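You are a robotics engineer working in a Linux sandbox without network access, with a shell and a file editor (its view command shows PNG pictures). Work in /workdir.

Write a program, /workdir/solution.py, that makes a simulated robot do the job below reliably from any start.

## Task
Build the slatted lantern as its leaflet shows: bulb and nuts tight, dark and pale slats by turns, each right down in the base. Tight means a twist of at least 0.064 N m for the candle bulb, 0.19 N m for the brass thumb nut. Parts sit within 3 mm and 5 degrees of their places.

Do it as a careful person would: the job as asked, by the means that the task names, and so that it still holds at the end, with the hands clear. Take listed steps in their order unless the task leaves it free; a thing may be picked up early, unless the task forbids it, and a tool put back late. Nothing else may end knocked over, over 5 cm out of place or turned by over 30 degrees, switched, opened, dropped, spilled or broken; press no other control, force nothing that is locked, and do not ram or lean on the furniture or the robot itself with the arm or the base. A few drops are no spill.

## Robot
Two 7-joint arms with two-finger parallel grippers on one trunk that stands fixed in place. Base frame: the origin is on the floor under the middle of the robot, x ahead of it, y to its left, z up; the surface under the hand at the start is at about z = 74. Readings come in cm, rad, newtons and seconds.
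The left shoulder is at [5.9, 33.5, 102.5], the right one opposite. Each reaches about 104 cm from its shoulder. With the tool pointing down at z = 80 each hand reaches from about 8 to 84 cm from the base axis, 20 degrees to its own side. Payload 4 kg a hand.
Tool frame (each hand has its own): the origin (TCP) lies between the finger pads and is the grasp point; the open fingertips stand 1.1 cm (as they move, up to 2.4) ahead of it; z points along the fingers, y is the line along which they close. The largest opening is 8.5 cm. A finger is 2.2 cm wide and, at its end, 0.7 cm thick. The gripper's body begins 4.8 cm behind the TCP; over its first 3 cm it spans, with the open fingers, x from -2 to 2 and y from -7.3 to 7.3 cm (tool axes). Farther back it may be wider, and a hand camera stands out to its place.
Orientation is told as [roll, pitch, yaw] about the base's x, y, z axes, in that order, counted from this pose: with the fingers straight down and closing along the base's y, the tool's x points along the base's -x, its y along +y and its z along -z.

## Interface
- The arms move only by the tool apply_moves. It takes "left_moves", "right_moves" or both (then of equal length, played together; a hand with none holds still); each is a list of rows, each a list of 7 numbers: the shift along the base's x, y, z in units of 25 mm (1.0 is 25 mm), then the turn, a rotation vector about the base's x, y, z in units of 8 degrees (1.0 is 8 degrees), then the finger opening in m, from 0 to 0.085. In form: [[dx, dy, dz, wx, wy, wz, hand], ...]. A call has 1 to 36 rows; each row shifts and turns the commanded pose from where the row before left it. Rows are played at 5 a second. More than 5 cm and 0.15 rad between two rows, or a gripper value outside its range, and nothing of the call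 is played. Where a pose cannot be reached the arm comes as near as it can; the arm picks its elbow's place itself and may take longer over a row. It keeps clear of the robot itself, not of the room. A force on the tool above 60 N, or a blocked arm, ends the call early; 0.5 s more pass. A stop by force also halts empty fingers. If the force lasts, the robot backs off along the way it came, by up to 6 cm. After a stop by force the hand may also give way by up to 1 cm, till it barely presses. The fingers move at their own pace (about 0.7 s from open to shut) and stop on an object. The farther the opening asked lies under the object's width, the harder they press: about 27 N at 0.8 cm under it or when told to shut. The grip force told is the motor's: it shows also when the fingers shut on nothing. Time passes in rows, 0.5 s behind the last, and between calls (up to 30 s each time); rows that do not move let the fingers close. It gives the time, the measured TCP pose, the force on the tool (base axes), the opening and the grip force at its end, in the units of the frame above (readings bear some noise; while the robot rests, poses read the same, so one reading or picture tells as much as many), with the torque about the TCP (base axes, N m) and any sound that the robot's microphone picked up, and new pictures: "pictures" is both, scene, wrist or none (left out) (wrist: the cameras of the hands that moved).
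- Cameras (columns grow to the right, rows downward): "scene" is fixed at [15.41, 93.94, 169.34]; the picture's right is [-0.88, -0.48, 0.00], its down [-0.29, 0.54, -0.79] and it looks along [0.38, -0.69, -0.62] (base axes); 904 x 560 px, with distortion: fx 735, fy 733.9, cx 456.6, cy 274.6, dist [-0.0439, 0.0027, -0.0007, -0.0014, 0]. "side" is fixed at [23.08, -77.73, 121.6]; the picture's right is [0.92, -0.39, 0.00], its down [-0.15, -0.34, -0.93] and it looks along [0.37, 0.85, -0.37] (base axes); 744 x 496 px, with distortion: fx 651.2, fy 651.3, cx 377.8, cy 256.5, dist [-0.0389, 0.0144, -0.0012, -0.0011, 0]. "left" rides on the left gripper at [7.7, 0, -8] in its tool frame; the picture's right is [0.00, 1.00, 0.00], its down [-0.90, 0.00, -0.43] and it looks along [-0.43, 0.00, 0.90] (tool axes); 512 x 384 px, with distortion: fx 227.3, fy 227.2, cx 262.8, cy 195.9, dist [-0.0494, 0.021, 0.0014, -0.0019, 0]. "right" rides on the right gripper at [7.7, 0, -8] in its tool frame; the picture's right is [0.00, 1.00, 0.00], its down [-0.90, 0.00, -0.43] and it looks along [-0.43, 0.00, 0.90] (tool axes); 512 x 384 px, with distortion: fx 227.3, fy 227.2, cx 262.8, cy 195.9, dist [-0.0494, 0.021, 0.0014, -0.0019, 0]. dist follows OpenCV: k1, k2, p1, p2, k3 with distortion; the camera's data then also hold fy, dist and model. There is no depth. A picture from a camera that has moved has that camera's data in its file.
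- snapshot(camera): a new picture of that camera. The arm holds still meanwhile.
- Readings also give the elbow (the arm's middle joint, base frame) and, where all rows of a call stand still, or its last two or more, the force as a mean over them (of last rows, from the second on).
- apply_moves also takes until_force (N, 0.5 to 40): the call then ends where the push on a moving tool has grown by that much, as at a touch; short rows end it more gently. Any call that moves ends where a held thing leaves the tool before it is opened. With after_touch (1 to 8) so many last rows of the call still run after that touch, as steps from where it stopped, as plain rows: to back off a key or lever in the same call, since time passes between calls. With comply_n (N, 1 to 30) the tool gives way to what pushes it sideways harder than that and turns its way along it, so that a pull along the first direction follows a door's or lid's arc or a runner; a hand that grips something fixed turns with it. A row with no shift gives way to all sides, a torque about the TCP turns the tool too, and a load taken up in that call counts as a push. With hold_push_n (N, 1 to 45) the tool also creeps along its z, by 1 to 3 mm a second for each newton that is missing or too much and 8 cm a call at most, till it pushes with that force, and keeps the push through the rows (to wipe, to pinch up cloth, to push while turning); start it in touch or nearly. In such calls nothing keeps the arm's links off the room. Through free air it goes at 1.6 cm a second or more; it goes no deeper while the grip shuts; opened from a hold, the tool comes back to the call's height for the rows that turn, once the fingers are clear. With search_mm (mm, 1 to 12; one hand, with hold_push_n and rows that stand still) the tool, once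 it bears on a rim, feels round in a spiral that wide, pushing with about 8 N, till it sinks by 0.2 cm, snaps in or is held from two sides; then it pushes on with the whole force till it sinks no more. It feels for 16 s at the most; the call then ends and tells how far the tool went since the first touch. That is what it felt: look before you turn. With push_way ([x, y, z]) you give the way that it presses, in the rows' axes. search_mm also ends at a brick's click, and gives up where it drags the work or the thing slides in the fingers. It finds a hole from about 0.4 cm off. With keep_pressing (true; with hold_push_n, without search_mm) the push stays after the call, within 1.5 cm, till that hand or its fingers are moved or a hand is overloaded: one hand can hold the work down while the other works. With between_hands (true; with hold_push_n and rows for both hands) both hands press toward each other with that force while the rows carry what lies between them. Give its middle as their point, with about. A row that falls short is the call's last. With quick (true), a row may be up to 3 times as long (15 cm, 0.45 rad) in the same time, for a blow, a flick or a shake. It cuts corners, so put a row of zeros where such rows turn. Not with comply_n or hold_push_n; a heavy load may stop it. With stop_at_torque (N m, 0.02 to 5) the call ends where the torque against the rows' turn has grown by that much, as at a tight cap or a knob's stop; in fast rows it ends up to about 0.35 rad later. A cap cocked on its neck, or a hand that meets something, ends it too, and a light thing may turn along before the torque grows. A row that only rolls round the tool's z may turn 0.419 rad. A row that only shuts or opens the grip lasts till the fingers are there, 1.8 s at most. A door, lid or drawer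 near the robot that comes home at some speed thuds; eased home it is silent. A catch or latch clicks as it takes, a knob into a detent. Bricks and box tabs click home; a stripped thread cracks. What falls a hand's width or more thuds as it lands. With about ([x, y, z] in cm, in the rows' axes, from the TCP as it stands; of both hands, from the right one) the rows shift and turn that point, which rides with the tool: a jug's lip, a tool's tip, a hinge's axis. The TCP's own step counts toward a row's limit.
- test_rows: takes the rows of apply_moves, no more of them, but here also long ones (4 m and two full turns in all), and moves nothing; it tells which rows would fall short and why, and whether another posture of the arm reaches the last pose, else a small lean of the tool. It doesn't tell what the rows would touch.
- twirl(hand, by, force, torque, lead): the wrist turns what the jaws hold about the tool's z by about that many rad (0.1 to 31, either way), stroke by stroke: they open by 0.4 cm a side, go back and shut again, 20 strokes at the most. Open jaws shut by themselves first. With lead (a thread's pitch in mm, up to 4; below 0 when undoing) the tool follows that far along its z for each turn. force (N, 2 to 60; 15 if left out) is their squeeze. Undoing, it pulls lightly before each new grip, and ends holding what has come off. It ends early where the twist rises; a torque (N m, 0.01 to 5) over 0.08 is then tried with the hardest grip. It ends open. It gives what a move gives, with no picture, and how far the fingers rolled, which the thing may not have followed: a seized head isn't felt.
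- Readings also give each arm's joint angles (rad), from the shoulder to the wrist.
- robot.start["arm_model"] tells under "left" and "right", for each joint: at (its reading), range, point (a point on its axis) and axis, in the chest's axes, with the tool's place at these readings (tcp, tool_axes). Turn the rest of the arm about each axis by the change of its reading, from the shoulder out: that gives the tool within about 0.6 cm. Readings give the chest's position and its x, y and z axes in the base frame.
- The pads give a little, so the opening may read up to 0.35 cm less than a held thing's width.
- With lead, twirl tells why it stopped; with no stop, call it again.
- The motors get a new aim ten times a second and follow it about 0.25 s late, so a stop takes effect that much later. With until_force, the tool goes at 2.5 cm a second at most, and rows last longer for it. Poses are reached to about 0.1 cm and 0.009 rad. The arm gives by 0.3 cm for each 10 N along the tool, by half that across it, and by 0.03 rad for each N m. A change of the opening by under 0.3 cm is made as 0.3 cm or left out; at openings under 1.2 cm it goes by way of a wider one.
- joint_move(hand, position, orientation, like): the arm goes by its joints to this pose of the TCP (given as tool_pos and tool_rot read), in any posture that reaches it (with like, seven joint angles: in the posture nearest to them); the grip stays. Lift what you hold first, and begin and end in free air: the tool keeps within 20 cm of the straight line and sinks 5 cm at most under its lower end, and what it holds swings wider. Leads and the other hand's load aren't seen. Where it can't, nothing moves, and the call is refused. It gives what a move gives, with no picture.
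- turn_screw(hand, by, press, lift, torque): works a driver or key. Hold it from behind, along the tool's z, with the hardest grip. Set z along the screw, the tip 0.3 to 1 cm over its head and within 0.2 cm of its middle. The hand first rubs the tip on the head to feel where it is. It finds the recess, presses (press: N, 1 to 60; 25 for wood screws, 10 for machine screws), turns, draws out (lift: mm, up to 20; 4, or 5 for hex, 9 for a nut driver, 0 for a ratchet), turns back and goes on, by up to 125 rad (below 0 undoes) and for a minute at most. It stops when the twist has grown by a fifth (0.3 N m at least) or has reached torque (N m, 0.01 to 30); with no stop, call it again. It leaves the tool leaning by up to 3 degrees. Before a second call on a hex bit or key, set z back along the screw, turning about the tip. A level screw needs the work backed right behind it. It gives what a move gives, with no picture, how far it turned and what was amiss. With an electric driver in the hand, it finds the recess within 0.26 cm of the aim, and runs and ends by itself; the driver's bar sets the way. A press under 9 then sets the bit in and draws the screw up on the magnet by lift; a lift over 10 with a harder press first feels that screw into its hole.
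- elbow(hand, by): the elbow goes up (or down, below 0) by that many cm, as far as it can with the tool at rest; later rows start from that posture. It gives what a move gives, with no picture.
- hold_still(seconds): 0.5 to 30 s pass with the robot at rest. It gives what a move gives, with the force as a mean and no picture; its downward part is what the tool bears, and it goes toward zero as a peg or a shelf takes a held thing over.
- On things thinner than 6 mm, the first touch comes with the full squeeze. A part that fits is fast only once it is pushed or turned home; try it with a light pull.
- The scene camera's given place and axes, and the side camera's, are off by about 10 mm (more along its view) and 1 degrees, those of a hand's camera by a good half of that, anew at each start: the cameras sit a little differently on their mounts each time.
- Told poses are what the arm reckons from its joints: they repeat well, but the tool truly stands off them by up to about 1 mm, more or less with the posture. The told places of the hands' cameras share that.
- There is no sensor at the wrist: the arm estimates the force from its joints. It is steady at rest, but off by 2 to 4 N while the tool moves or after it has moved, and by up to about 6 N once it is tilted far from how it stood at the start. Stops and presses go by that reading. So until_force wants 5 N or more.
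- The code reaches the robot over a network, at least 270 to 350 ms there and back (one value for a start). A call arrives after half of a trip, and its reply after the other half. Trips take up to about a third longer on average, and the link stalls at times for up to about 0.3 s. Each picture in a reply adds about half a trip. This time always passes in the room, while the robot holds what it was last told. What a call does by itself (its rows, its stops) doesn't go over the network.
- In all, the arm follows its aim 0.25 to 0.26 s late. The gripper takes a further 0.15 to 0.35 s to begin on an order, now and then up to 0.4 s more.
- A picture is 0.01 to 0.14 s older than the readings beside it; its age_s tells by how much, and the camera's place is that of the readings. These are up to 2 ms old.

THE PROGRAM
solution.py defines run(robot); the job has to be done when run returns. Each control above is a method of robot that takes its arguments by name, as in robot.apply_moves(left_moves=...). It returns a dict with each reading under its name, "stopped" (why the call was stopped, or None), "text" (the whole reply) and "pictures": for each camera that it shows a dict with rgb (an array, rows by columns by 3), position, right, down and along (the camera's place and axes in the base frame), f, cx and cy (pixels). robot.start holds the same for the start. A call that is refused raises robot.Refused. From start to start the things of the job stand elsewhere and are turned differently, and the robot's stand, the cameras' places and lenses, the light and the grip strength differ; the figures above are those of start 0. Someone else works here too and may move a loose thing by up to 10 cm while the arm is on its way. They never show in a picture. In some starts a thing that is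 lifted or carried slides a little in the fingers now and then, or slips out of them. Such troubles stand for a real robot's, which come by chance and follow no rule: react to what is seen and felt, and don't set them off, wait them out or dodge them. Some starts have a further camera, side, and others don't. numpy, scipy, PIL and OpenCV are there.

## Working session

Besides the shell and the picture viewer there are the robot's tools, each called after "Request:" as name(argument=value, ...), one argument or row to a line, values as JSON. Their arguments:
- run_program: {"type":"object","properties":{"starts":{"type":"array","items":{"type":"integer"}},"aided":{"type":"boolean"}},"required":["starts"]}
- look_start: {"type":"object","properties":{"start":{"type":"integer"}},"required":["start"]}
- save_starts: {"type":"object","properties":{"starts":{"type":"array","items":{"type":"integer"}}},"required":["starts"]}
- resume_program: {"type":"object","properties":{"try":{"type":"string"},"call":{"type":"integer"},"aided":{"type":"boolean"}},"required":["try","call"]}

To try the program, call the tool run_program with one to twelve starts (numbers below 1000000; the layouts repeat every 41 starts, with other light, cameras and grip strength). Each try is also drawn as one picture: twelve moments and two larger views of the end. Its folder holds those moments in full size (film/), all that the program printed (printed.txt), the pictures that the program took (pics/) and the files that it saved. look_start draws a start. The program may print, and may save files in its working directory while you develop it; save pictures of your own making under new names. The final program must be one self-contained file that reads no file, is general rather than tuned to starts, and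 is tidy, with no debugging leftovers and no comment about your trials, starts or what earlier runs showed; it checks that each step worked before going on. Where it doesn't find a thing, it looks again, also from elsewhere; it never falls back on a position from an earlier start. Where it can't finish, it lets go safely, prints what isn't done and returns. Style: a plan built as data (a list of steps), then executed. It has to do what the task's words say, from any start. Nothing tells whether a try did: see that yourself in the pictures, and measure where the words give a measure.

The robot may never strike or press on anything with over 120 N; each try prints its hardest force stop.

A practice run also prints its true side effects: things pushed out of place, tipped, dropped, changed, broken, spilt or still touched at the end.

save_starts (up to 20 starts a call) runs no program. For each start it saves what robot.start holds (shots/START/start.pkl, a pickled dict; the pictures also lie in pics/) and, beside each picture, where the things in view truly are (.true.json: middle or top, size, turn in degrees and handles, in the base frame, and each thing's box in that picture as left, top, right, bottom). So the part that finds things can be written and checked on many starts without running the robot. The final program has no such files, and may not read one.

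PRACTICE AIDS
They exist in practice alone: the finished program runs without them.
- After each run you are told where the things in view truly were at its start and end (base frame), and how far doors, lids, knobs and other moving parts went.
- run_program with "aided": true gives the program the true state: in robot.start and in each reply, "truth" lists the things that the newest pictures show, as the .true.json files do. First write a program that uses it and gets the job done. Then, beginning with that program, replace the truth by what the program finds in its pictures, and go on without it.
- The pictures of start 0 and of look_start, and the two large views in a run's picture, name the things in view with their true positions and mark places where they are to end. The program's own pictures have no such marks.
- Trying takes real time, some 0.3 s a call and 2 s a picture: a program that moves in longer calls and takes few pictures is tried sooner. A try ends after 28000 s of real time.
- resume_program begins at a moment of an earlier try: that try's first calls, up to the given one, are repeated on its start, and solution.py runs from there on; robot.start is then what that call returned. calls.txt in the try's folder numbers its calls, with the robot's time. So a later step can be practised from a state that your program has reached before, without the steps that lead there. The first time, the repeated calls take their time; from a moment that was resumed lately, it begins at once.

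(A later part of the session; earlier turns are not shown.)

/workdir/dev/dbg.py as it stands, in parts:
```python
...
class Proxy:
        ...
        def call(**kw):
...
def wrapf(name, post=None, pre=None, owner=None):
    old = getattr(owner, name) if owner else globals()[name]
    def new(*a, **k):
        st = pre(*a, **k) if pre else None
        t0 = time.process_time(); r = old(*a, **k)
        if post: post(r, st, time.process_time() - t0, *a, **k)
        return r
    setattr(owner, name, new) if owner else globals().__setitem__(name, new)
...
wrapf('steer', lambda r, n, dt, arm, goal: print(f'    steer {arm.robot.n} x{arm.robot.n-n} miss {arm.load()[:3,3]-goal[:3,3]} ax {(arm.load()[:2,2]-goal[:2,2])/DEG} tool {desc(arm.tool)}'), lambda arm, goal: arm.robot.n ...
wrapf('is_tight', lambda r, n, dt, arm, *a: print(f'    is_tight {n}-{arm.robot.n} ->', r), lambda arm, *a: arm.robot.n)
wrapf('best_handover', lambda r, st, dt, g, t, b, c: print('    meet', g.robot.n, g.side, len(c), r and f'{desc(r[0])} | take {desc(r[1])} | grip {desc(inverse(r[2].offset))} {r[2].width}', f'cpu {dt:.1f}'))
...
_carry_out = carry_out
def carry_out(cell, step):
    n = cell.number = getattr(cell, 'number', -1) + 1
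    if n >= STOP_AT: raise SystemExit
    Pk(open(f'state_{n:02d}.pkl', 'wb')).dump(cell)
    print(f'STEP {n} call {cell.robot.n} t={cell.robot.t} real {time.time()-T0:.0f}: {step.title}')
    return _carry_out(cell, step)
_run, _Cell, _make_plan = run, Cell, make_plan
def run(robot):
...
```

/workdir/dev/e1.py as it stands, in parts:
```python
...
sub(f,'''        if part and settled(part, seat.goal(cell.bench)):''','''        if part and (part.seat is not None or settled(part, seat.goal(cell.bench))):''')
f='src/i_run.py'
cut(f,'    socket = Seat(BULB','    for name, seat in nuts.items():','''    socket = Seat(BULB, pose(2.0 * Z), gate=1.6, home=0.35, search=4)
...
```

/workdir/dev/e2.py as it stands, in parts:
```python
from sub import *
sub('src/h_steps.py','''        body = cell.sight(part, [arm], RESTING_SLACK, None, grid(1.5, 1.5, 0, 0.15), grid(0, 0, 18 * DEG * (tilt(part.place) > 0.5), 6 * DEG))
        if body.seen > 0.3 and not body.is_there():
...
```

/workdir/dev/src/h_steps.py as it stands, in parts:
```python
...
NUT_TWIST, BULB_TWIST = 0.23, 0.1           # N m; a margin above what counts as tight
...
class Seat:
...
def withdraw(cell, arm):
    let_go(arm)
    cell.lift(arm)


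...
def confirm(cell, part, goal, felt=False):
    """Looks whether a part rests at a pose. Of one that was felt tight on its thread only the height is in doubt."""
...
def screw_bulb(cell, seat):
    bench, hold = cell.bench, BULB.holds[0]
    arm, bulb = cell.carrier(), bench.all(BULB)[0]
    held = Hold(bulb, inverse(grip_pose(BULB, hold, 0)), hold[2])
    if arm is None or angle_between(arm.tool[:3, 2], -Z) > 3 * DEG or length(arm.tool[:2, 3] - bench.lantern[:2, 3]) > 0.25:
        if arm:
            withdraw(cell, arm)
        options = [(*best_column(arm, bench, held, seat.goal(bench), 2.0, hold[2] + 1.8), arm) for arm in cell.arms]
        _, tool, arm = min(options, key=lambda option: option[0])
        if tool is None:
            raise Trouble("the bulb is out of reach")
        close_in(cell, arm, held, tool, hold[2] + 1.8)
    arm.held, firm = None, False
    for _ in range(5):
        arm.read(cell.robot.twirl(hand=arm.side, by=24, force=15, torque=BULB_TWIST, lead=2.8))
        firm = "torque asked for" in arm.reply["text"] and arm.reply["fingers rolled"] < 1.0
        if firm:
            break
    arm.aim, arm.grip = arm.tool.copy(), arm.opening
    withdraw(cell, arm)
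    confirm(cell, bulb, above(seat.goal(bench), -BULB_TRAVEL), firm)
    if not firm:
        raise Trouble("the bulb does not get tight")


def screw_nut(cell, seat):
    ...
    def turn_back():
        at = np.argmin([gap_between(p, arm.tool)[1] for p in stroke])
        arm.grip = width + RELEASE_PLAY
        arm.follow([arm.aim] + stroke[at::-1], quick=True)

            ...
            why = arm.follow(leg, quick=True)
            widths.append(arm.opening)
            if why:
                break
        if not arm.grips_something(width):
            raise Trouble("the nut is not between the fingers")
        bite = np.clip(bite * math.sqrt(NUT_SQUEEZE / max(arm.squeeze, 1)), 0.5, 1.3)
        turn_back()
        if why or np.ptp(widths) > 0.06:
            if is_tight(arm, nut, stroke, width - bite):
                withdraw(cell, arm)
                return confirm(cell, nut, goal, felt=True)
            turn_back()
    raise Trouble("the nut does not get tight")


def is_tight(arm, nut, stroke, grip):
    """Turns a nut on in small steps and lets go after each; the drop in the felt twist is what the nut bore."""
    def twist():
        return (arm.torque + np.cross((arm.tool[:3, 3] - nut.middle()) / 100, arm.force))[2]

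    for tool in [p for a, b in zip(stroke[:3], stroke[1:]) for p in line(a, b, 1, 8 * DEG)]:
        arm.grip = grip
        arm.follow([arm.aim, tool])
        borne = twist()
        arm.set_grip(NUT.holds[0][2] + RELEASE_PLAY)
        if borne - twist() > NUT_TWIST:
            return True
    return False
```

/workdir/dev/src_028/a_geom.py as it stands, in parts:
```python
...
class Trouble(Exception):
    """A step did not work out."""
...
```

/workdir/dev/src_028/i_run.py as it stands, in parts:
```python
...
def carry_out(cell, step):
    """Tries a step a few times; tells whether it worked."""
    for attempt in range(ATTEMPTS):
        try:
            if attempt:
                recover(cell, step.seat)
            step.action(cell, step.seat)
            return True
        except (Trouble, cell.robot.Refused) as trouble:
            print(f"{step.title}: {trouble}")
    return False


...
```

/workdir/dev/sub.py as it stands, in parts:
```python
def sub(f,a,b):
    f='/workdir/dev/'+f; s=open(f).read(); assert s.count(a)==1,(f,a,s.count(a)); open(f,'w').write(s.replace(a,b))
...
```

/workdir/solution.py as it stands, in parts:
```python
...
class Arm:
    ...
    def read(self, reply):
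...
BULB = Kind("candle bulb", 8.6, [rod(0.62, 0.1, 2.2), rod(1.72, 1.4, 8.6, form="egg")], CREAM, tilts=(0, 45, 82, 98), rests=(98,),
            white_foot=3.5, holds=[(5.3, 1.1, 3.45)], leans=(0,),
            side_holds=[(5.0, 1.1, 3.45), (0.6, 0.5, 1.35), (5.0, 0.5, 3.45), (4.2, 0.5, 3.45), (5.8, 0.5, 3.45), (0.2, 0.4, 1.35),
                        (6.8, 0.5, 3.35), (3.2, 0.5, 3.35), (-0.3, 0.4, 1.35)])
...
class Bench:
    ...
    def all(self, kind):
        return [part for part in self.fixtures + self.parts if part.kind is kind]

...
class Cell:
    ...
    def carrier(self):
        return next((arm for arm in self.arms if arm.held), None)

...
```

View /workdir/v/ends.png

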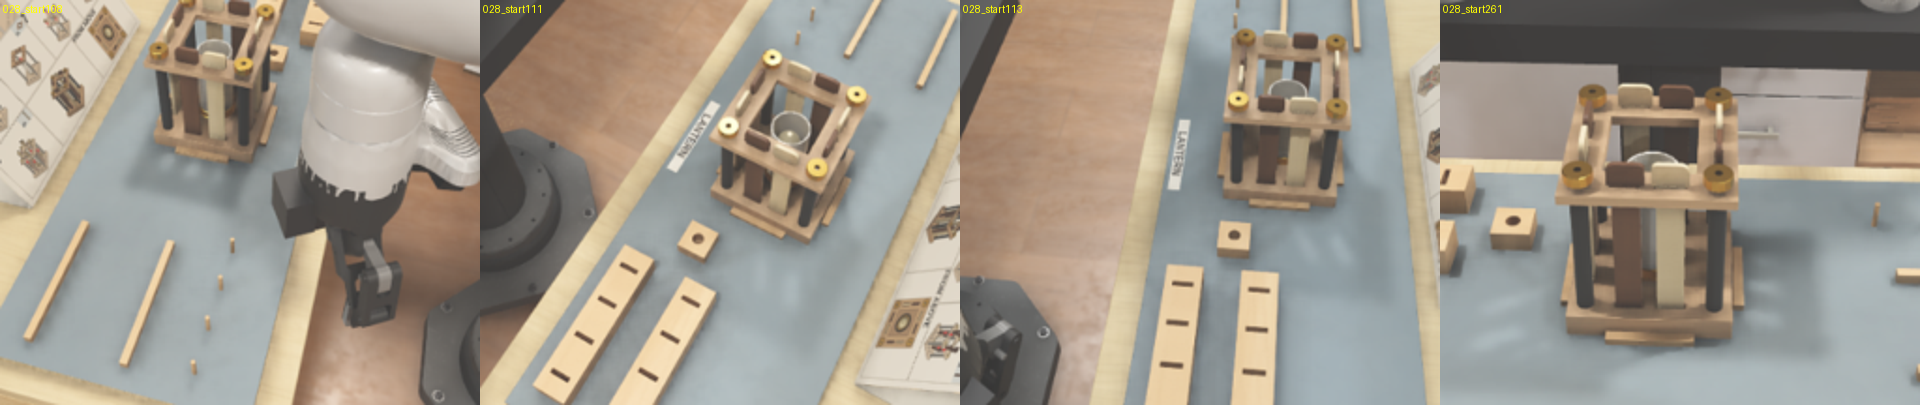

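```bash
cd /workdir/dev; sed -n 215,400p src/d_plan.py; sed -n 1,30p src/a_geom.py
```

```text
    middle = carry(held.offset, part.kind.height / 2 * Z)
    poses = [pose(MEETING, facing(-giver.sign * yaw * DEG, lean * DEG) @ turn(roll * DEG * Z)) @ pose(-middle)
             for yaw, lean, roll in product(range(30, 121, 30), (30, 50, 70, 90), range(0, 360, 30))]
    poses = [(strain, p) for strain, p in ((giver.strain(p), p) for p in poses) if strain < 0.8]
    options = []
    for (cost, tool, hold), (strain, given) in product(sorted(fits, key=lambda fit: fit[0])[:16], poses):
        taken = given @ tool
        strain = max(strain, taker.strain(taken)) if taken[2, 2] < 0.05 else math.inf
        if strain < 0.8:
            options.append((cost + 2 * strain + (1 + taken[2, 2]) ** 2 + (1 + given[2, 2]) ** 2, given, taken, hold))
    for _, given, taken, hold in sorted(options, key=lambda option: option[0]):
        ends = [(giver, given), (taker, taken), (giver, given @ pose(-APPROACH * Z)), (taker, taken @ pose(-APPROACH * Z))]
        forearms = clearance(giver.forearm(given).skin(3), 0, taker.solids(taken), 4), clearance(taker.forearm(taken).skin(3), 0, giver.solids(given), 4)
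        if min(forearms) > 3 and all(arm.strain(tool) < 0.9 and room_along([tool], WIDEST, bench.solids(part)) > 1 for arm, tool in ends):
            return given, taken, hold
    return None


def best_stroke(arms, bench, nut):
    """The arm, and its poses from the first to the last, that turn a nut clockwise the farthest in one grip."""
    best = None, []
    solids, width = bench.solids(nut), NUT.holds[0][2]
    for lean, arm in product((0, 10, 15, 20, 25, 30, -15, -20, -25, -30), arms):
        grip = grip_pose(NUT, NUT.holds[0], lean * DEG)
        tools = [pose(nut.place[:3, 3], turn(-15 * k * DEG * Z)) @ grip for k in range(24)]
        rolls = [arm.wrist_joints(tool)[1] for tool in tools]
        easy = [arm.strain(tool) < 0.95 and roll < 3.0 for tool, roll in zip(tools, rolls)]
        if sum(easy) > len(best[1]):
            free = [ok and room_along([tool], width + RELEASE_PLAY, solids, cap=0.1) >= 0 for ok, tool in zip(easy, tools)]
            for first in range(24):
                run = list(takewhile(lambda k: free[k] and (k == first or abs(rolls[k] - rolls[k - 1]) < 1),
                                     ((first + n) % 24 for n in range(24))))
                steps = (len(run) - 1) // 3 * 3
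                if steps + 1 > max(len(best[1]), 1):
                    best = arm, [tools[k] for k in run[(len(run) - steps - 1) // 2:][:steps + 1]]
    return best


def openness(bench, points, *without):
    """How free some points on the mat are from its edges and from things, tall ones above all."""
    rooms = [solid.distance(points) - 0.1 * (solid.extent()[1][2] - bench.floor) for solid in bench.stands + bench.things(*without)]
    return np.min(rooms + [(bench.mat.half - np.abs(carry(inverse(bench.mat.place), points)))[:, :2].min(1) - 1], 0)


def best_poke(arms, bench, part, way, distance):
    """The arm, its opening and the path on which one of its fingers pushes a part along a way; or None."""
    best, solids, middle = (0.0, None), bench.solids(part), part.middle()
    skin = carry(part.place, part.kind.skin()) - middle
    rear = middle + way * min(skin[np.abs(skin @ np.cross(Z, way)) < 1.1] @ way)
    for arm, opening, yaw, lean, side, height in product(arms, (6.2, WIDEST), range(0, 360, 30), (0, 15), (-1, 1), (-0.5, 0.4)):
        axes = facing(yaw * DEG, lean * DEG)
        tip = np.array([*(rear - 1.9 * way)[:2], max(middle[2] + height, bench.floor + 0.3)])
        start = pose(tip + axes @ (0, side * (opening / 2 + 0.35), -fingertip(opening)), axes)
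        end = shifted(start, (distance + 1.0) * way)
        if max(arm.strain(start), arm.strain(end)) < 0.9 and room_along([start], opening, solids + part.solids(), cap=0.1) > 0.05:
            rises = [p for foot in (start, end) for p in column(arm, foot, 1.0, rise_needed(foot, bench.ceiling()))]
            worth = room_along(line(start, end, 1.0) + rises, opening, solids) / (2 + height + max(-arm.sign * start[1, 3], 0) / 5)
            if worth > best[0]:
                best = worth, (arm, opening, [start] + line(start, end, 0.3))
    return best[1]


def best_shove(arms, bench, part):
    """The push that best gets a part to where it is easily taken, or None."""
    options, skin = [], carry(part.place, part.kind.skin())
    for angle in range(0, 360, 15):
        way, snug = turn(angle * DEG * Z) @ X, 0.1
        for distance in range(1, 12):
            snug = min(snug, clearance(skin + distance * way, 0, [bench.mat, *bench.things(part)], 0.1))
            room = openness(bench, part.middle() + distance * way[None], part)[0]
            if snug > -0.25 and distance > 1 and room > 0:
                options.append((0.15 * distance - 2 * snug - 0.5 * min(room, 2), angle, way, distance))
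    hopeless, place = set(), part.place
    for _, angle, way, distance in sorted(options, key=lambda option: option[0]):
        if angle not in hopeless:
            part.place = shifted(place, distance * way)
            easy = best_pick(dict.fromkeys(arms, 0), bench, part, 2.0)
            part.place = place
            poke = easy and best_poke(arms, bench, part, way, distance)
            if poke:
                return poke
            hopeless |= {angle} if easy else set()
    return None


def route(arm, goal, bench, other):
    """A path from where the arm stands to a pose that keeps clear of the things and of the other arm, or None."""
    start, best, opening = arm.tool, (0.0, None), max(arm.grip, arm.opening)
    solids = bench.solids(arm.held and arm.held.part)

    def raised(p, extra):
        return arm.within_reach(shifted(p, rise_needed(p, bench.ceiling() + extra, arm.held) * Z))

    def drawn_in(p):
        return arm.within_reach(shifted(p, (arm.shoulder + (42, 0, 0) - p[:3, 3]) * (1, 0.5, 0)))

    def room(path):
        apart = room_between(arm, path[::3], other, other.tool)
        return min(room_along(path, opening, solids, arm.held), room_along(path, opening, other.solids(), arm.held, 3) / 2, apart / 2)

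    high, back = (raised(start, 3), raised(goal, 3)), arm.within_reach(start @ pose(-7 * Z))
    aside = [arm.within_reach(shifted(p, 12 * arm.sign * Y)) for p in high]
    enough = min(1.2, room([start]), room([goal])) - 0.05
    for stops in ([], [raised(start, 0), raised(goal, 0)], high, [aside[0], aside[1], high[1]], [aside[0], aside[1]],
                  [high[0], drawn_in(high[0]), drawn_in(high[1]), high[1]], [raised(start, 9), raised(goal, 9)],
                  [back, drawn_in(high[0]), drawn_in(high[1]), high[1]], [drawn_in(start), drawn_in(high[0]), drawn_in(high[1]), high[1]]):
        stops = [start, *(stop for stop in stops if max(gap_between(stop, start)) > 1e-4), goal]
        legs = [arm.sweep(a, b) for a, b in zip(stops, stops[1:]) if max(gap_between(a, b)) > 1e-4]
        if any(leg is None for leg in legs):
            continue
        path = [p for leg in legs for p in leg] or [goal]
        if min(arm.stretch(p) for p in path) < NEAR_REACH - 1:
            continue
        least = room([p for a, b in zip([start] + path, path) for p in line(a, b, 1.6, 0.1)])
        if least >= enough:
            return path
        if least > best[0]:
            best = least, path
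    return best[1]


def best_lookout(arm, bench, worker, tools, held):
    """The pose from which the idle hand best sees a part that the other holds at some poses."""
    kind, solids = held.part.kind, bench.solids(held.part)
    places = [tool @ held.offset for tool in (tools[0], tools[-1])]
    target = np.mean([carry(place, (0, 0, 0.3 * kind.height)) for place in places], 0)
    scenes = [(carry(place, kind.core()), worker.solids(tool, held.width) + bench.things(held.part))
              for place, tool in zip(places, (tools[0], tools[-1]))]

    def worth(tool):
        eye, along = (tool @ CAMERA_MOUNT)[:3, [3, 2]].T
        sight = unit(target - eye)
        if arm.strain(tool) > 0.9 or angle_between(sight, along) > 22 * DEG or length(target - eye) > 34:
            return 0.0
        shares = [1 - np.any([solid.blocks(eye, points, -0.1) for solid in screens], 0).mean() for points, screens in scenes]
        return (0.1 + 0.3 * shares[0] + 0.6 * shares[1]) * (0.4 + min(abs(sight @ tools[0][:3, 1]), 0.7)) * (2 - length(target - eye) / 60)

    options = [(1.25 * worth(arm.tool), arm.tool)]
    for yaw, lean, distance in product(range(0, 360, 15), (20, 35), (24, 30)):
        camera = pose(axes=facing(yaw * DEG, lean * DEG)) @ CAMERA_MOUNT
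        tool = pose(target - distance * camera[:3, 2], camera[:3, :3]) @ inverse(CAMERA_MOUNT)
        options.append((worth(tool) * (1 - 0.15 * arm.strain(tool) - 0.02 * abs(arm.wrist_joints(tool)[1] - arm.joints[6])), tool))
    for value, tool in sorted(options, key=lambda option: -option[0]):
        if value > 0 and room_along([tool], WIDEST, solids) > 1.2 and room_between(worker, tools[::3] + tools[-1:], arm, tool) > 2.5:
            return tool
    return None
import math
from dataclasses import dataclass, field, replace
from functools import cached_property, lru_cache
from itertools import combinations, islice, product, takewhile

import cv2
import numpy as np
from scipy import ndimage
from scipy.optimize import least_squares
from scipy.spatial.transform import Rotation

# ----------------------------------------------------------------------------------------------
# Poses and solids. Lengths are in cm, angles in rad; a pose is a 4 x 4 matrix.
# ----------------------------------------------------------------------------------------------

DEG = math.pi / 180
X, Y, Z = np.eye(3)
DOWN = np.diag([-1.0, 1.0, -1.0])


class Trouble(Exception):
    """A step did not work out."""


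def unit(v):
    v = np.asarray(v, float)
    return v / np.maximum(np.linalg.norm(v, axis=-1, keepdims=True), 1e-12)


def length(v):
```

```bash
cd /workdir/dev; cat src/f_find.py
```

```text
# ----------------------------------------------------------------------------------------------
# Finding things: the pictures vote for a colour over the table, and the edges decide
# ----------------------------------------------------------------------------------------------

WORK_AREA = ((43.0, 90.0), (-60.0, 60.0))
SMALL_SLACK = (0.3, 0.3, 0.1, 0.02, 0.02, 0.03)


def mat_colour(views, floor):
    """The mat is the bluest thing on the table."""
    points = np.array(list(product(*(np.arange(*span) for span in WORK_AREA), [floor])))
    colours = np.vstack([sample(view.rgb, view.project(points))[view.sees(points)] for view in views]) + 1.0
    colours = colours[colours.sum(1) > np.percentile(colours.sum(1), 20)]
    warmth = colours[:, 0] / colours[:, 2]
    return np.median(colours[warmth < np.percentile(warmth, 30)], 0)


class Votes:
    """The share of some views that show a colour, on level grids over an area."""

    def __init__(self, views, area=WORK_AREA, cell=0.4):
        self.views, self.cell, self.known = views, cell, {}
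        self.grid = np.stack(np.meshgrid(*(np.arange(*span, cell) for span in area), indexing="ij"), -1)

    @remembered
    def layer(self, colour, level):
        points = np.dstack([self.grid, np.full(self.grid.shape[:2], level * self.cell)])
        votes = sum(sample(view.likeness(colour), view.project(points)) for view in self.views)
        return votes[..., 0] / (votes[..., 1] + 0.3)

    @remembered
    def contrast(self, colour, level, size):
        """A layer without the bands of the table's edges."""
        layer = self.layer(colour, level)
        return layer - 0.9 * np.maximum(*(ndimage.gaussian_filter1d(layer, size / self.cell, axis) for axis in (0, 1)))

    def score(self, kind, place):
        """The vote for a thing that is moved from a pose near the origin to each point of the grid."""
        core = carry(place, kind.tinted())
        size = 2 + 2 * round(np.linalg.norm(core[:, :2], axis=1).max())
        steps = np.unique(np.round(core / self.cell).astype(int), axis=0)
        pad, (rows, columns) = np.abs(steps[:, :2]).max(), self.grid.shape[:2]
        layers = {k: np.pad(self.contrast(kind.colour, k, size), pad, "edge") for k in set(steps[:, 2])}
        return sum(layers[k][pad + i:pad + i + rows, pad + j:pad + j + columns] for i, j, k in steps) / len(steps)


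def resting_poses(kind, floor, tilts):
    """The poses in which a thing may rest on the floor with its middle over the origin."""
    for lean in tilts:
        axes = turn(lean * DEG * X)
        middle = axes @ kind.core().mean(0)
        skin = kind.skin() @ axes.T - middle
        period = 2 * math.pi / (kind.spins if lean % 180 == 0 else 1)
        count = 1 if period < 0.5 else math.ceil(period * np.linalg.norm(skin[:, :2], axis=1).max() / (0.8 if lean % 90 == 0 else 1.2))
        for yaw in np.arange(count) * period / count:
            yield pose((0, 0, floor - skin[:, 2].min()), turn(yaw * Z)) @ pose(-middle, axes)


def collides(part, others):
    """Whether a thing would share much of its room with one of some others."""
    def inside(a, b):
        if a.kind in SLATS and b.kind is RACK or length(a.middle() - b.middle()) > 18:
            return 0.0
        points = carry(a.place, a.kind.core())
        return (np.min([solid.distance(points) for solid in b.solids()], 0) < 0).mean()
    return any(max(inside(part, other), inside(other, part)) > 0.2 for other in others)


def is_borne(part, bench):
    """Whether a thing neither floats nor is sunk into the mat or the table, nor a slanting slat into a rack."""
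    if not bench.surroundings:
        return True
    skin = carry(part.place, part.kind.skin())
    in_rack = -clearance(skin, 0, [solid for rack in bench.all(RACK) for solid in rack.solids()])
    return (clearance(skin, 0, [bench.mat, bench.surroundings[0]]) > -0.3 and clearance(skin, 0, bench.solids(part)) < 0.35
            and (in_rack - 0.4) * tilt(part.place) < 0.25)


def is_end_for_end(part, views, solids):
    """Whether a lying thing with a white foot looks whiter at its other end."""
    if not part.kind.white_foot or abs(part.place[2, 2]) > 0.5:
        return False
    points = carry(part.place, np.outer((0.8, 1.9), part.kind.white_foot * Z))
    warmth = [sample(view.shades, view.project(points))[:, 1] for view in views if view.sees(points, solids).all()]
    return len(warmth) > 0 and np.median(np.diff(warmth)) < -0.03


def is_plausible(part, views, bench):
    """Whether a thing can be where it was fitted. The frame's stand and the table's far edge look like pale slats."""
    mistaken = part.kind is PALE_SLAT and (any(solid.distance(part.middle()) < 1.5 for solid in bench.stands)
                                           or part.middle()[0] > bench.area[0][1] - 1.5)
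    return (is_borne(part, bench) and not mistaken and not collides(part, bench.parts + bench.fixtures)
            and not is_end_for_end(part, views, bench.things()))


def judge(kind, place, views, solids, slack=(0.5, 0.5, 0.5, 0.08, 0.08, 0.08), reaches=(3, 2, 1.5, 1.5)):
    """The part that grows out of fitting a kind of thing from a pose."""
    body = Body(kind, place, views, solids, slack)
    fit([body], reaches=reaches)
    return Part(kind, body.place, merit=body.merit())


def settle(kind, guesses, shifts, views, solids):
    """The fits that grow out of the most promising of some rough poses."""
    rough = []
    for place in guesses:
        scores = scan(kind, place, shifts, views, solids)
        rough.append((scores.max(), shifted(place, shifts[scores.argmax()])))
    rough.sort(key=lambda item: -item[0])
    return [judge(kind, place, views, solids) for score, place in rough[:5] if score > 0.7 * rough[0][0]]


def search(kind, tilts, votes, bench, height=0.0):
    """The best fits at the spots that look like a kind of thing at a height above the mat, the most likely spot first."""
    solids, others = bench.things(), bench.parts + bench.fixtures
    places = list(resting_poses(kind, bench.floor + height, tilts))
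    scores = np.array([np.maximum(*(votes.score(kind, shifted(place, z * Z)) for z in (-MAT_THICKNESS, kind.raised / 2)))
                       for place in places])
    best = scores.max(0)

    def best_fit(guesses, spot, reach):
        on_mat = bench.mat is not None and bench.mat.distance(np.array([*spot[:2], bench.floor])) < 0.01
        heights = np.arange(-0.3 if on_mat else -MAT_THICKNESS - 0.2, kind.raised + 0.1, 0.3)
        shifts = np.array(list(product(*[np.arange(-reach, reach + 0.1, 0.25)] * 2, heights)))
        fits = settle(kind, [place for place in guesses if not collides(Part(kind, place), others)], shifts, votes.views, solids)
        if kind.white_foot:
            about = kind.core().mean(0)
            fits = [judge(kind, turned(part.place, math.pi * Z, carry(part.place, about)), votes.views, solids)
                    if is_end_for_end(part, votes.views, solids) else part for part in fits]
        return max((part for part in fits if is_plausible(part, votes.views, bench)), key=lambda part: part.merit, default=None)

    peaks = np.argwhere((best == ndimage.maximum_filter(best, 7)) & (best > 0.05))
    for i, j in sorted(peaks, key=lambda peak: -best[tuple(peak)])[:40]:
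        near = np.s_[max(i - 2, 0):i + 3, max(j - 2, 0):j + 3]
        local = scores[(slice(None), *near)].reshape(len(places), -1)
        spots = votes.grid[near].reshape(-1, 2)[local.argmax(1)]
        order = [k for k in np.argsort(-local.max(1)) if local[k].max() > 0.6 * best[i, j]]
        most = 20 if kind is BULB else 8
        order = order[:most] + [k for k in order[most:] if abs(places[k][2, 2]) > 0.99][:2]
        part = best_fit([shifted(places[k], (*spots[k], 0)) for k in order], votes.grid[i, j], 1.0)
        if part and len(tilts) > 2 and 0.2 < part.merit < 0.65:
            spot = carry(part.place, kind.core().mean(0)) * (1, 1, 0)
            again = best_fit([shifted(place, spot) for place in places], spot, 0.5)
            part = again if again and again.merit > part.merit else part
        if part:
            yield part


def search_racks(kind, views, bench):
    """The best fits of a slat that stands in an empty slot of a rack, or leans out of it."""
    for rack, slot in product(bench.all(RACK), RACK_SLOTS):
        mouth, guesses = rack.place @ slot @ pose(SLOT_DEPTH * Z), []
        if not any(solid.distance(mouth[:3, 3]) < 0.3 for slat in bench.loose(*SLATS) for solid in slat.solids()):
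            for axis, angle in product((X, Y), np.arange(-35, 36, 2.5) * DEG):
                guesses.append(mouth @ pose(axes=turn(angle * axis)) @ pose(-min(0.2 / (abs(angle) + 0.01), SLOT_DEPTH) * Z))
            fits = settle(kind, guesses, grid(0.25, 0.25, 0.5, 0.25), views, bench.things())
            yield from (part for part in fits if is_plausible(part, views, bench))


class Strokes:
    """The straight edges in a view that belong to nothing that is known."""

    def __init__(self, view, bench):
        self.view, known = view, np.zeros(view.clear.shape, np.uint8)
        for part in bench.fixtures + bench.parts:
            for trace in traces(part.kind, part.place, [view], bench.things(part), 1.5):
                known[tuple(np.round(trace.laid(part.place)[1]).astype(int).T[::-1])] = 1
        unknown = (1 - cv2.dilate(known, cv2.getStructuringElement(cv2.MORPH_ELLIPSE, (5, 5)))) * view.clear
        self.edges = np.dstack([view.edges * unknown[..., None], unknown])
        detector = cv2.createLineSegmentDetector(cv2.LSD_REFINE_STD, 0.8, 0.7, 1.0)
        found = [detector.detect(np.clip(layer, 0, 255).astype(np.uint8))[0] for layer in (view.tones[..., 0], 2 * view.tones[..., 2] + 100)]
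        ends = np.vstack([ends for ends in found if ends is not None]).reshape(-1, 2, 2)
        along = ends[:, :1] + np.linspace(0, 1, 9)[:, None] * (ends[:, 1:] - ends[:, :1])
        self.ends = ends[(np.linalg.norm(ends[:, 1] - ends[:, 0], axis=1) > 14) & (sample(unknown, along).mean(1) > 0.55)]
        self.rays = view.rays(self.ends.astype(float)).reshape(-1, 2, 3)

    def support(self, ends, radius):
        """The edge strength along the flanks of some rods, beside how much of them counts."""
        view, total = self.view, 0
        points = ends[:, :1] + np.linspace(0.05, 0.95, 6)[:, None] * (ends[:, 1:] - ends[:, :1])
        aside = unit(np.cross(ends[:, 1] - ends[:, 0], ends[:, 0] - view.eye))[:, None]
        for side in {-radius, radius}:
            pixels = view.project(points + side * aside)
            x, y = unit(pixels[:, -1] - pixels[:, 0]).T
            found = sample(self.edges, pixels).mean(1)
            total = total + np.column_stack([found[:, 0] * (y * y - x * x) - 2 * found[:, 1] * x * y, found[:, 2]])
        return total


def support(strokes, ends, radius):
    total = sum(each.support(ends, radius) for each in strokes)
    return total[:, 0] / (total[:, 1] + 3)


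def straight_runs(strokes, bench, radius, longest):
    """The axes of rods with a radius (none for an edge) whose flanks two views show, the best first; a stroke serves only one."""
    rays = np.concatenate([each.rays for each in strokes])
    eyes = np.concatenate([np.tile(each.view.eye, (len(each.rays), 1)) for each in strokes])
    normals, runs, sources = unit(np.cross(rays[:, 0], rays[:, 1])), [], []
    pairs = np.argwhere(np.triu((np.abs(normals @ normals.T) < math.cos(15 * DEG)) & (eyes[:, None, 1] != eyes[:, 1]))).T
    low, high = np.transpose([*bench.area, (bench.floor - MAT_THICKNESS - 0.3, bench.floor + 22)])
    for sides in set(product((-radius, radius), repeat=2)):
        (a, b), (level_a, level_b) = normals[pairs], (normals * eyes).sum(1)[pairs][..., None] + np.reshape(sides, (2, 1, 1))
        way = np.cross(a, b)
        foot = np.cross(level_a * b - level_b * a, way) / (way * way).sum(1)[:, None]
        way, to_eye = unit(way), (eyes[pairs] - foot)[:, :, None]
        slant = (rays[pairs] * way[:, None]).sum(3)
        spans = np.sort(((to_eye * way[:, None]).sum(3) - slant * (rays[pairs] * to_eye).sum(3)) / (1.0001 - slant ** 2), 2)
        span = np.column_stack([spans[..., 0].min(0), spans[..., 1].max(0)])
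        ends = foot[:, None] + span[..., None] * way[:, None]
        shared, whole = spans[..., 1].min(0) - spans[..., 0].max(0), span[:, 1] - span[:, 0]
        keep = (shared > 2) & (whole > 4) & (whole < longest + 1) & ((ends > low) & (ends < high)).all((1, 2))
        runs.append(ends[keep])
        sources.append(pairs.T[keep])
    runs, sources = np.concatenate(runs), np.concatenate(sources)
    order = np.argsort(-support(strokes, runs, radius) * np.linalg.norm(runs[:, 1] - runs[:, 0], axis=1) ** 0.3)
    while len(order):
        best = runs[order[0]]
        yield best
        plane = unit(np.cross(best[0] - eyes, best[1] - eyes))
        used = np.abs((rays * plane[:, None]).sum(2)).max(1) * np.linalg.norm(best.mean(0) - eyes, axis=1) < radius + 0.35
        order = order[1:][~used[sources[order[1:]]].any(1)]


def search_lines(kind, views, bench):
    """The best fits of a long part that leans or lies on other things, along the straight edges that nothing explains."""
    strokes, solids, half_width = [Strokes(view, bench) for view in views], bench.things(), kind.solids[0].half[0]
    runs = (run for run in straight_runs(strokes, bench, half_width * (kind not in SLATS), kind.height)
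            if run[:, 2].max() > bench.floor + 1.2 and min(solid.distance(run.mean(0)) for solid in bench.surroundings + bench.stands) > 1.5)
    for run in islice(runs, 10):
        places, rough = [pose(run.mean(0), turn_between(Z, unit(run[1] - run[0])))], []
        if kind in SLATS:
            rolls = [places[0] @ pose(axes=turn(angle * DEG * Z)) for angle in range(0, 360, 10)]
            other_edge = support(strokes, np.array([run + 2 * half_width * place[:3, 0] for place in rolls]), 0)
            peaks = np.nonzero(other_edge == ndimage.maximum_filter1d(other_edge, 3, mode="wrap"))[0]
            places = [rolls[k] @ pose(half_width * X, ends) for k in peaks[np.argsort(-other_edge[peaks])[:3]] for ends in (None, DOWN)]
        slides = grid(0.3, 0.3, (kind.height - length(run[1] - run[0])) / 2 + 1, 0.3)
        for place in places:
            place, shifts = place @ pose(-kind.height / 2 * Z), slides @ place[:3, :3].T
            scores = scan(kind, place, shifts, views, solids)
            rough.append((scores.max(), shifted(place, shifts[scores.argmax()])))
        for _, place in sorted(rough, key=lambda item: -item[0])[:2]:
            part = judge(kind, judge(kind, place, views, solids).place, views, solids)
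            if is_plausible(part, views, bench):
                yield part


def slide_along(slat, views, bench):
    """A slat that does not stand, shifted along its length and turned end for end to where it fits best."""
    if slat.kind not in SLATS or tilt(slat.place) < 15 * DEG:
        return slat
    fits = [judge(slat.kind, place @ pose(slide * Z), views, bench.things())
            for place, slide in product((slat.place, end_for_end(slat.kind, slat.place)), np.arange(-3.6, 3.7, 0.6))]
    return max([slat] + [part for part in fits if is_plausible(part, views, bench)], key=lambda part: part.merit)


def distinct(parts, count, least=FAIR_MERIT):
    kept = []
    for part in sorted(parts, key=lambda part: -part.merit):
        if part.merit > least and len(kept) < count and not collides(part, kept):
            kept.append(part)
    return kept


def gather(count, sources, enough):
    """The best fits, up to a count, from as many sources as it takes for all of them to have enough merit."""
    parts = []
    for source in sources:
        if len(distinct(parts, count, enough)) == count:
            break
        for part in source:
            parts.append(part)
            if not isinstance(source, list) and len(distinct(parts, count, GOOD_MERIT)) == count:
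                break
    return distinct(parts, count)


def find(kind, count, votes, bench, hints=(), tilts=None):
    """Up to so many things of a kind that the bench does not know yet; the hints are tried first."""
    hinted = [judge(kind, place, votes.views, bench.things(), SMALL_SLACK)
              for place in hints if not collides(Part(kind, place), bench.parts + bench.fixtures)]
    return gather(count, [hinted, islice(search(kind, tilts or kind.tilts, votes, bench), 2 * count + 4)], FAIR_MERIT)


def find_astray(kind, count, votes, bench, doubtful):
    """Up to so many parts of a kind, however they have come to rest; they vie with some doubtful fits."""
    groups = [kind.tilts[1:]] if kind in SLATS else [kind.tilts[:1], kind.tilts[1:]] if len(kind.tilts) == 2 else [kind.tilts]
    sources = [islice(search(kind, tilts, votes, bench), 2 * count + 4) for tilts in groups]
    if kind in SLATS:
        sources.insert(0, search_racks(kind, votes.views, bench))
    if kind in (*SLATS, SLEEVE, SHADE):
        sources.append(search_lines(kind, votes.views, bench))
    if kind in (COLLAR, NUT):
        over_lantern = Votes(votes.views, [(middle - 8, middle + 8) for middle in bench.lantern[:2, 3]])
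        sources += [islice(search(kind, kind.tilts, over_lantern, bench, BASE_HEIGHT + height), 3)
                    for height in (0, FRAME_TOP)[:1 + len(bench.fitted(FRAME))]]
    return [slide_along(part, votes.views, bench) for part in gather(count, [doubtful, *sources], GOOD_MERIT)]


def find_mat(views, floor):
    votes = Votes(views, cell=0.25)
    labels, _ = ndimage.label(ndimage.binary_opening(votes.layer(MAT, floor / votes.cell) > 0.45, iterations=3))
    sizes = np.bincount(labels.ravel())
    sizes[0] = 0
    middle, size, angle = cv2.minAreaRect(votes.grid[sizes[labels] > 0.15 * sizes.max()].astype(np.float32))
    if abs(wrap(angle, 180)) > 45:
        size = size[::-1]
    return Solid("box", pose((*middle, floor - MAT_THICKNESS / 2), turn(wrap(angle, 90) * DEG * Z)), np.array([*size, MAT_THICKNESS]) / 2)


def upright(place, height):
    return pose((*place[:2, 3], height), turn(heading(place) * Z))


def map_bench(rigs):
    """Finds the base and the fixtures, and trims the mounts of the cameras that took each rig of views."""
    bench, views = Bench(), [view for rig in rigs for view in rig]
    votes = Votes(views)
    anchors = find(BASE, 1, votes, bench)
    if not anchors:
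        raise Trouble("the base is not in sight")
    bench.fixtures = anchors[:]
    anchors += find(FRAME, 1, votes, bench, tilts=(0,)) + find(SLEEVE, 4, votes, bench, tilts=(0,))
    bodies = [Body(part.kind, part.place, views, [s for other in anchors if other is not part for s in other.solids()],
                   (0.5, 0.5, 0.5, 0.02, 0.02, 0.02)) for part in anchors]
    bodies += [Body(FINGERS, view.told @ inverse(CAMERA_MOUNT), [view], []) for view in views]
    for reaches in (8, 5, 3, 2), (3, 2, 1.5):
        fit(bodies, [(rig, (0.5, 0.5, 0.5, 0.01, 0.01, 0.01)) for rig in rigs], reaches)
    place = bodies[0].place
    bench.lantern = pose(place[:3, 3], turn(wrap(heading(place), math.pi / 2) * Z))
    bench.floor = place[2, 3] - BASE_HEIGHT
    bench.mat = find_mat(views, bench.floor)
    bench.fixtures = [Part(BASE, bench.lantern)]
    (near, right, _), (far, left, _) = bench.mat.extent()
    bench.area = (near - 6, far + 0.5), (right - 4, left + 4)
    bench.surroundings = [box((near - 4.5, far + 30), (right - 3, left + 3), (0, bench.floor - MAT_THICKNESS)),
                          bar((far + 3.3, 0, bench.floor - 1.5), (far + 18.3, 0, bench.floor + 26), 1, 70)]
    votes = Votes(views, bench.area)
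    bench.parts = [Part(body.kind, body.place) for body in bodies[1:len(anchors)]]
    bench.stands = [solid.at(part.place) for part in bench.parts for solid in part.kind.stand]
    for kind in SLATS:
        bench.parts += find(kind, 4, votes, bench, tilts=(0,))
    racks = [upright(slat.place @ inverse(slot), bench.floor) for slat in bench.loose(*SLATS) for slot in RACK_SLOTS]
    bench.fixtures += find(RACK, 2, votes, bench, racks)
    bench.fixtures += find(HOLDER, 1, votes, bench)
    for fixture in bench.fixtures:
        fixture.seat = fixture.place
    slats = [Part(DARK_SLAT, rack.place @ slot) for rack in bench.all(RACK) for slot in RACK_SLOTS]
    bench.parts = bench.loose(FRAME, SLEEVE) + slats
    for slat in slats:
        slat.kind = max(SLATS, key=lambda kind: colour_share(kind, slat.place, views, bench.things(slat)))
    return bench


def take_stock(bench, views, hints=()):
    """Checks that the loose parts are where they were, and looks for those that are not."""
    seen = [judge(part.kind, part.place, views, bench.things(part), SMALL_SLACK) for part in bench.loose(*KIT)]
    bench.parts = bench.fitted(*KIT)
    for hint in hints:
        rises = [shifted(hint.place, rise * Z) for rise in (0, 1.5)[:1 + (hint.kind in SLATS)]]
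        guesses = [turned(place, swing, hint.middle() + 5 * Z) for place in rises for swing in grid(4 * DEG, 4 * DEG, 0, 2 * DEG)]
        fits = [judge(hint.kind, hint.place, views, bench.things(), SMALL_SLACK)]
        seen += distinct(fits + (settle(hint.kind, guesses, grid(0.2, 0.2, 0.2, 0.2), views, bench.things()) if hint.kind in SLATS else []),
                         1, GOOD_MERIT - 0.1)
    for kind, count in KIT.items():
        least = POOR_MERIT if kind in SLATS else GOOD_MERIT - 0.1
        bench.parts += distinct([part for part in seen if part.kind is kind], count - len(bench.all(kind)), least)
    votes = Votes(views, bench.area)
    for kind, count in KIT.items():
        doubtful = [part for part in seen if part.kind is kind and not collides(part, bench.parts)]
        bench.parts += find_astray(kind, count - len(bench.all(kind)), votes, bench, doubtful)
    for part in bench.loose(COLLAR, NUT, SHADE):
        for level in bench.floor, bench.floor - MAT_THICKNESS:
            if tilt(part.place) < 8 * DEG and abs(part.place[2, 3] - level) < 0.35:
                part.place = pose((*part.middle()[:2], level))
        sunk = -clearance(carry(part.place, part.kind.skin()), 0, [bench.surroundings[0]], 0)
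        part.place = shifted(part.place, sunk * Z)
```

```bash
cd /workdir/dev; python - <<'E'
exec(open('sub.py').read())
f='src/h_steps.py'
sub(f,'''    bench, hold = cell.bench, BULB.holds[0]
    arm, bulb = cell.carrier(), bench.all(BULB)[0]
''','''    """Twirls the bulb down till it bears the twist a second time without turning on."""
    bench, hold = cell.bench, BULB.holds[0]
    if not bench.all(BULB):
        raise Trouble("the bulb is not in sight")
    arm, bulb = cell.carrier(), bench.all(BULB)[0]
''')
sub(f,'''        raise Trouble("the bulb does not get tight")
''','''        raise Trouble("the bulb does not get tight")
    print(f"The bulb bears {BULB_TWIST:.2f} N m.")
''')
sub(f,'''        if why or np.ptp(widths) > 0.06:
            if is_tight(arm, nut, stroke, width - bite):
                withdraw(cell, arm)
                return confirm(cell, nut, goal, felt=True)
            turn_back()
''','''        if why or np.ptp(widths) > 0.06:
            twist = twist_borne(arm, nut, stroke, width - bite)
            if twist > NUT_TWIST:
                withdraw(cell, arm)
                confirm(cell, nut, goal, felt=True)
                print(f"The nut bears {twist:.2f} N m.")
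                return
            turn_back()
''')
sub(f,'def is_tight(arm, nut, stroke, grip):','def twist_borne(arm, nut, stroke, grip):')
sub(f,'''        if borne - twist() > NUT_TWIST:
            return True
    return False''','''        borne -= twist()
        if borne > NUT_TWIST:
            break
    return borne''')
sub('src/i_run.py','except (Trouble, cell.robot.Refused) as trouble:','except Exception as trouble:        # whatever it was, the hands get clear and the step starts anew')
sub('dbg.py',"wrapf('is_tight', lambda r, n, dt, arm, *a: print(f'    is_tight {n}-{arm.robot.n} ->', r)","wrapf('twist_borne', lambda r, n, dt, arm, *a: print(f'    is_tight {n}-{arm.robot.n} ->', r > NUT_TWIST, round(r, 2))")
sub('dbg.py',"    return _carry_out(cell, step)\n","    return _carry_out(cell, replace(step, action=traced(step.action)))\ndef traced(fn):\n    def call(*a):\n        try: return fn(*a)\n        except Trouble: raise\n        except Exception: traceback.print_exc(file=sys.stdout); raise\n    return call\nrecover = traced(recover)\n")
E
./mk.sh; awk 'length>120' ../solution.py | wc -l; awk 'length>130' ../solution.py | wc -l; awk 'length>140' ../solution.py | wc -l; wc ../solution.py; sed -n 30,228p src/a_geom.py | grep -n "^def \|^class \|^    def " | tr '\n' ' '; python -m pyflakes ../solution.py 2>&1 | head; which black ruff yapf autopep8
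```

```text
87
36
7
  2377  15461 121469 ../solution.py
1:def length(v): 5:def wrap(angle, period=2 * math.pi): 9:def turn(vector): 13:def turn_vector(matrix): 17:def turn_between(a, b): 25:def angle_between(a, b): 29:def pose(position=(0, 0, 0), axes=None): 37:def inverse(p): 41:def carry(p, points): 45:def shifted(p, shift): 49:def turned(p, vector, about): 53:def gap_between(a, b): 58:def heading(p): 62:def tilt(p): 66:def facing(yaw, lean): 72:class Solid: 79:    def at(self, p): 82:    def distance(self, points): 94:    def extent(self): 98:    def skin(self, spacing): 109:    def blocks(self, eye, points, slack=0.08): 131:    def outline(self, eye, spacing): 168:def box(x, y, z): 174:def rod(radius, low, high, x=0.0, y=0.0, form="rod", bore=0.0): 178:def bar(a, b, half_x, half_y, form="box"): 184:def clearance(points, margins, solids, cap=1.5): 
python3.13: No module named pyflakeswhich: no black in (/usr/local/sbin:/usr/local/bin:/usr/sbin:/usr/bin:/sbin:/bin)
which: no ruff in (/usr/local/sbin:/usr/local/bin:/usr/sbin:/usr/bin:/sbin:/bin)
which: no yapf in (/usr/local/sbin:/usr/local/bin:/usr/sbin:/usr/bin:/sbin:/bin)
which: no autopep8 in (/usr/local/sbin:/usr/local/bin:/usr/sbin:/usr/bin:/sbin:/bin)
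```

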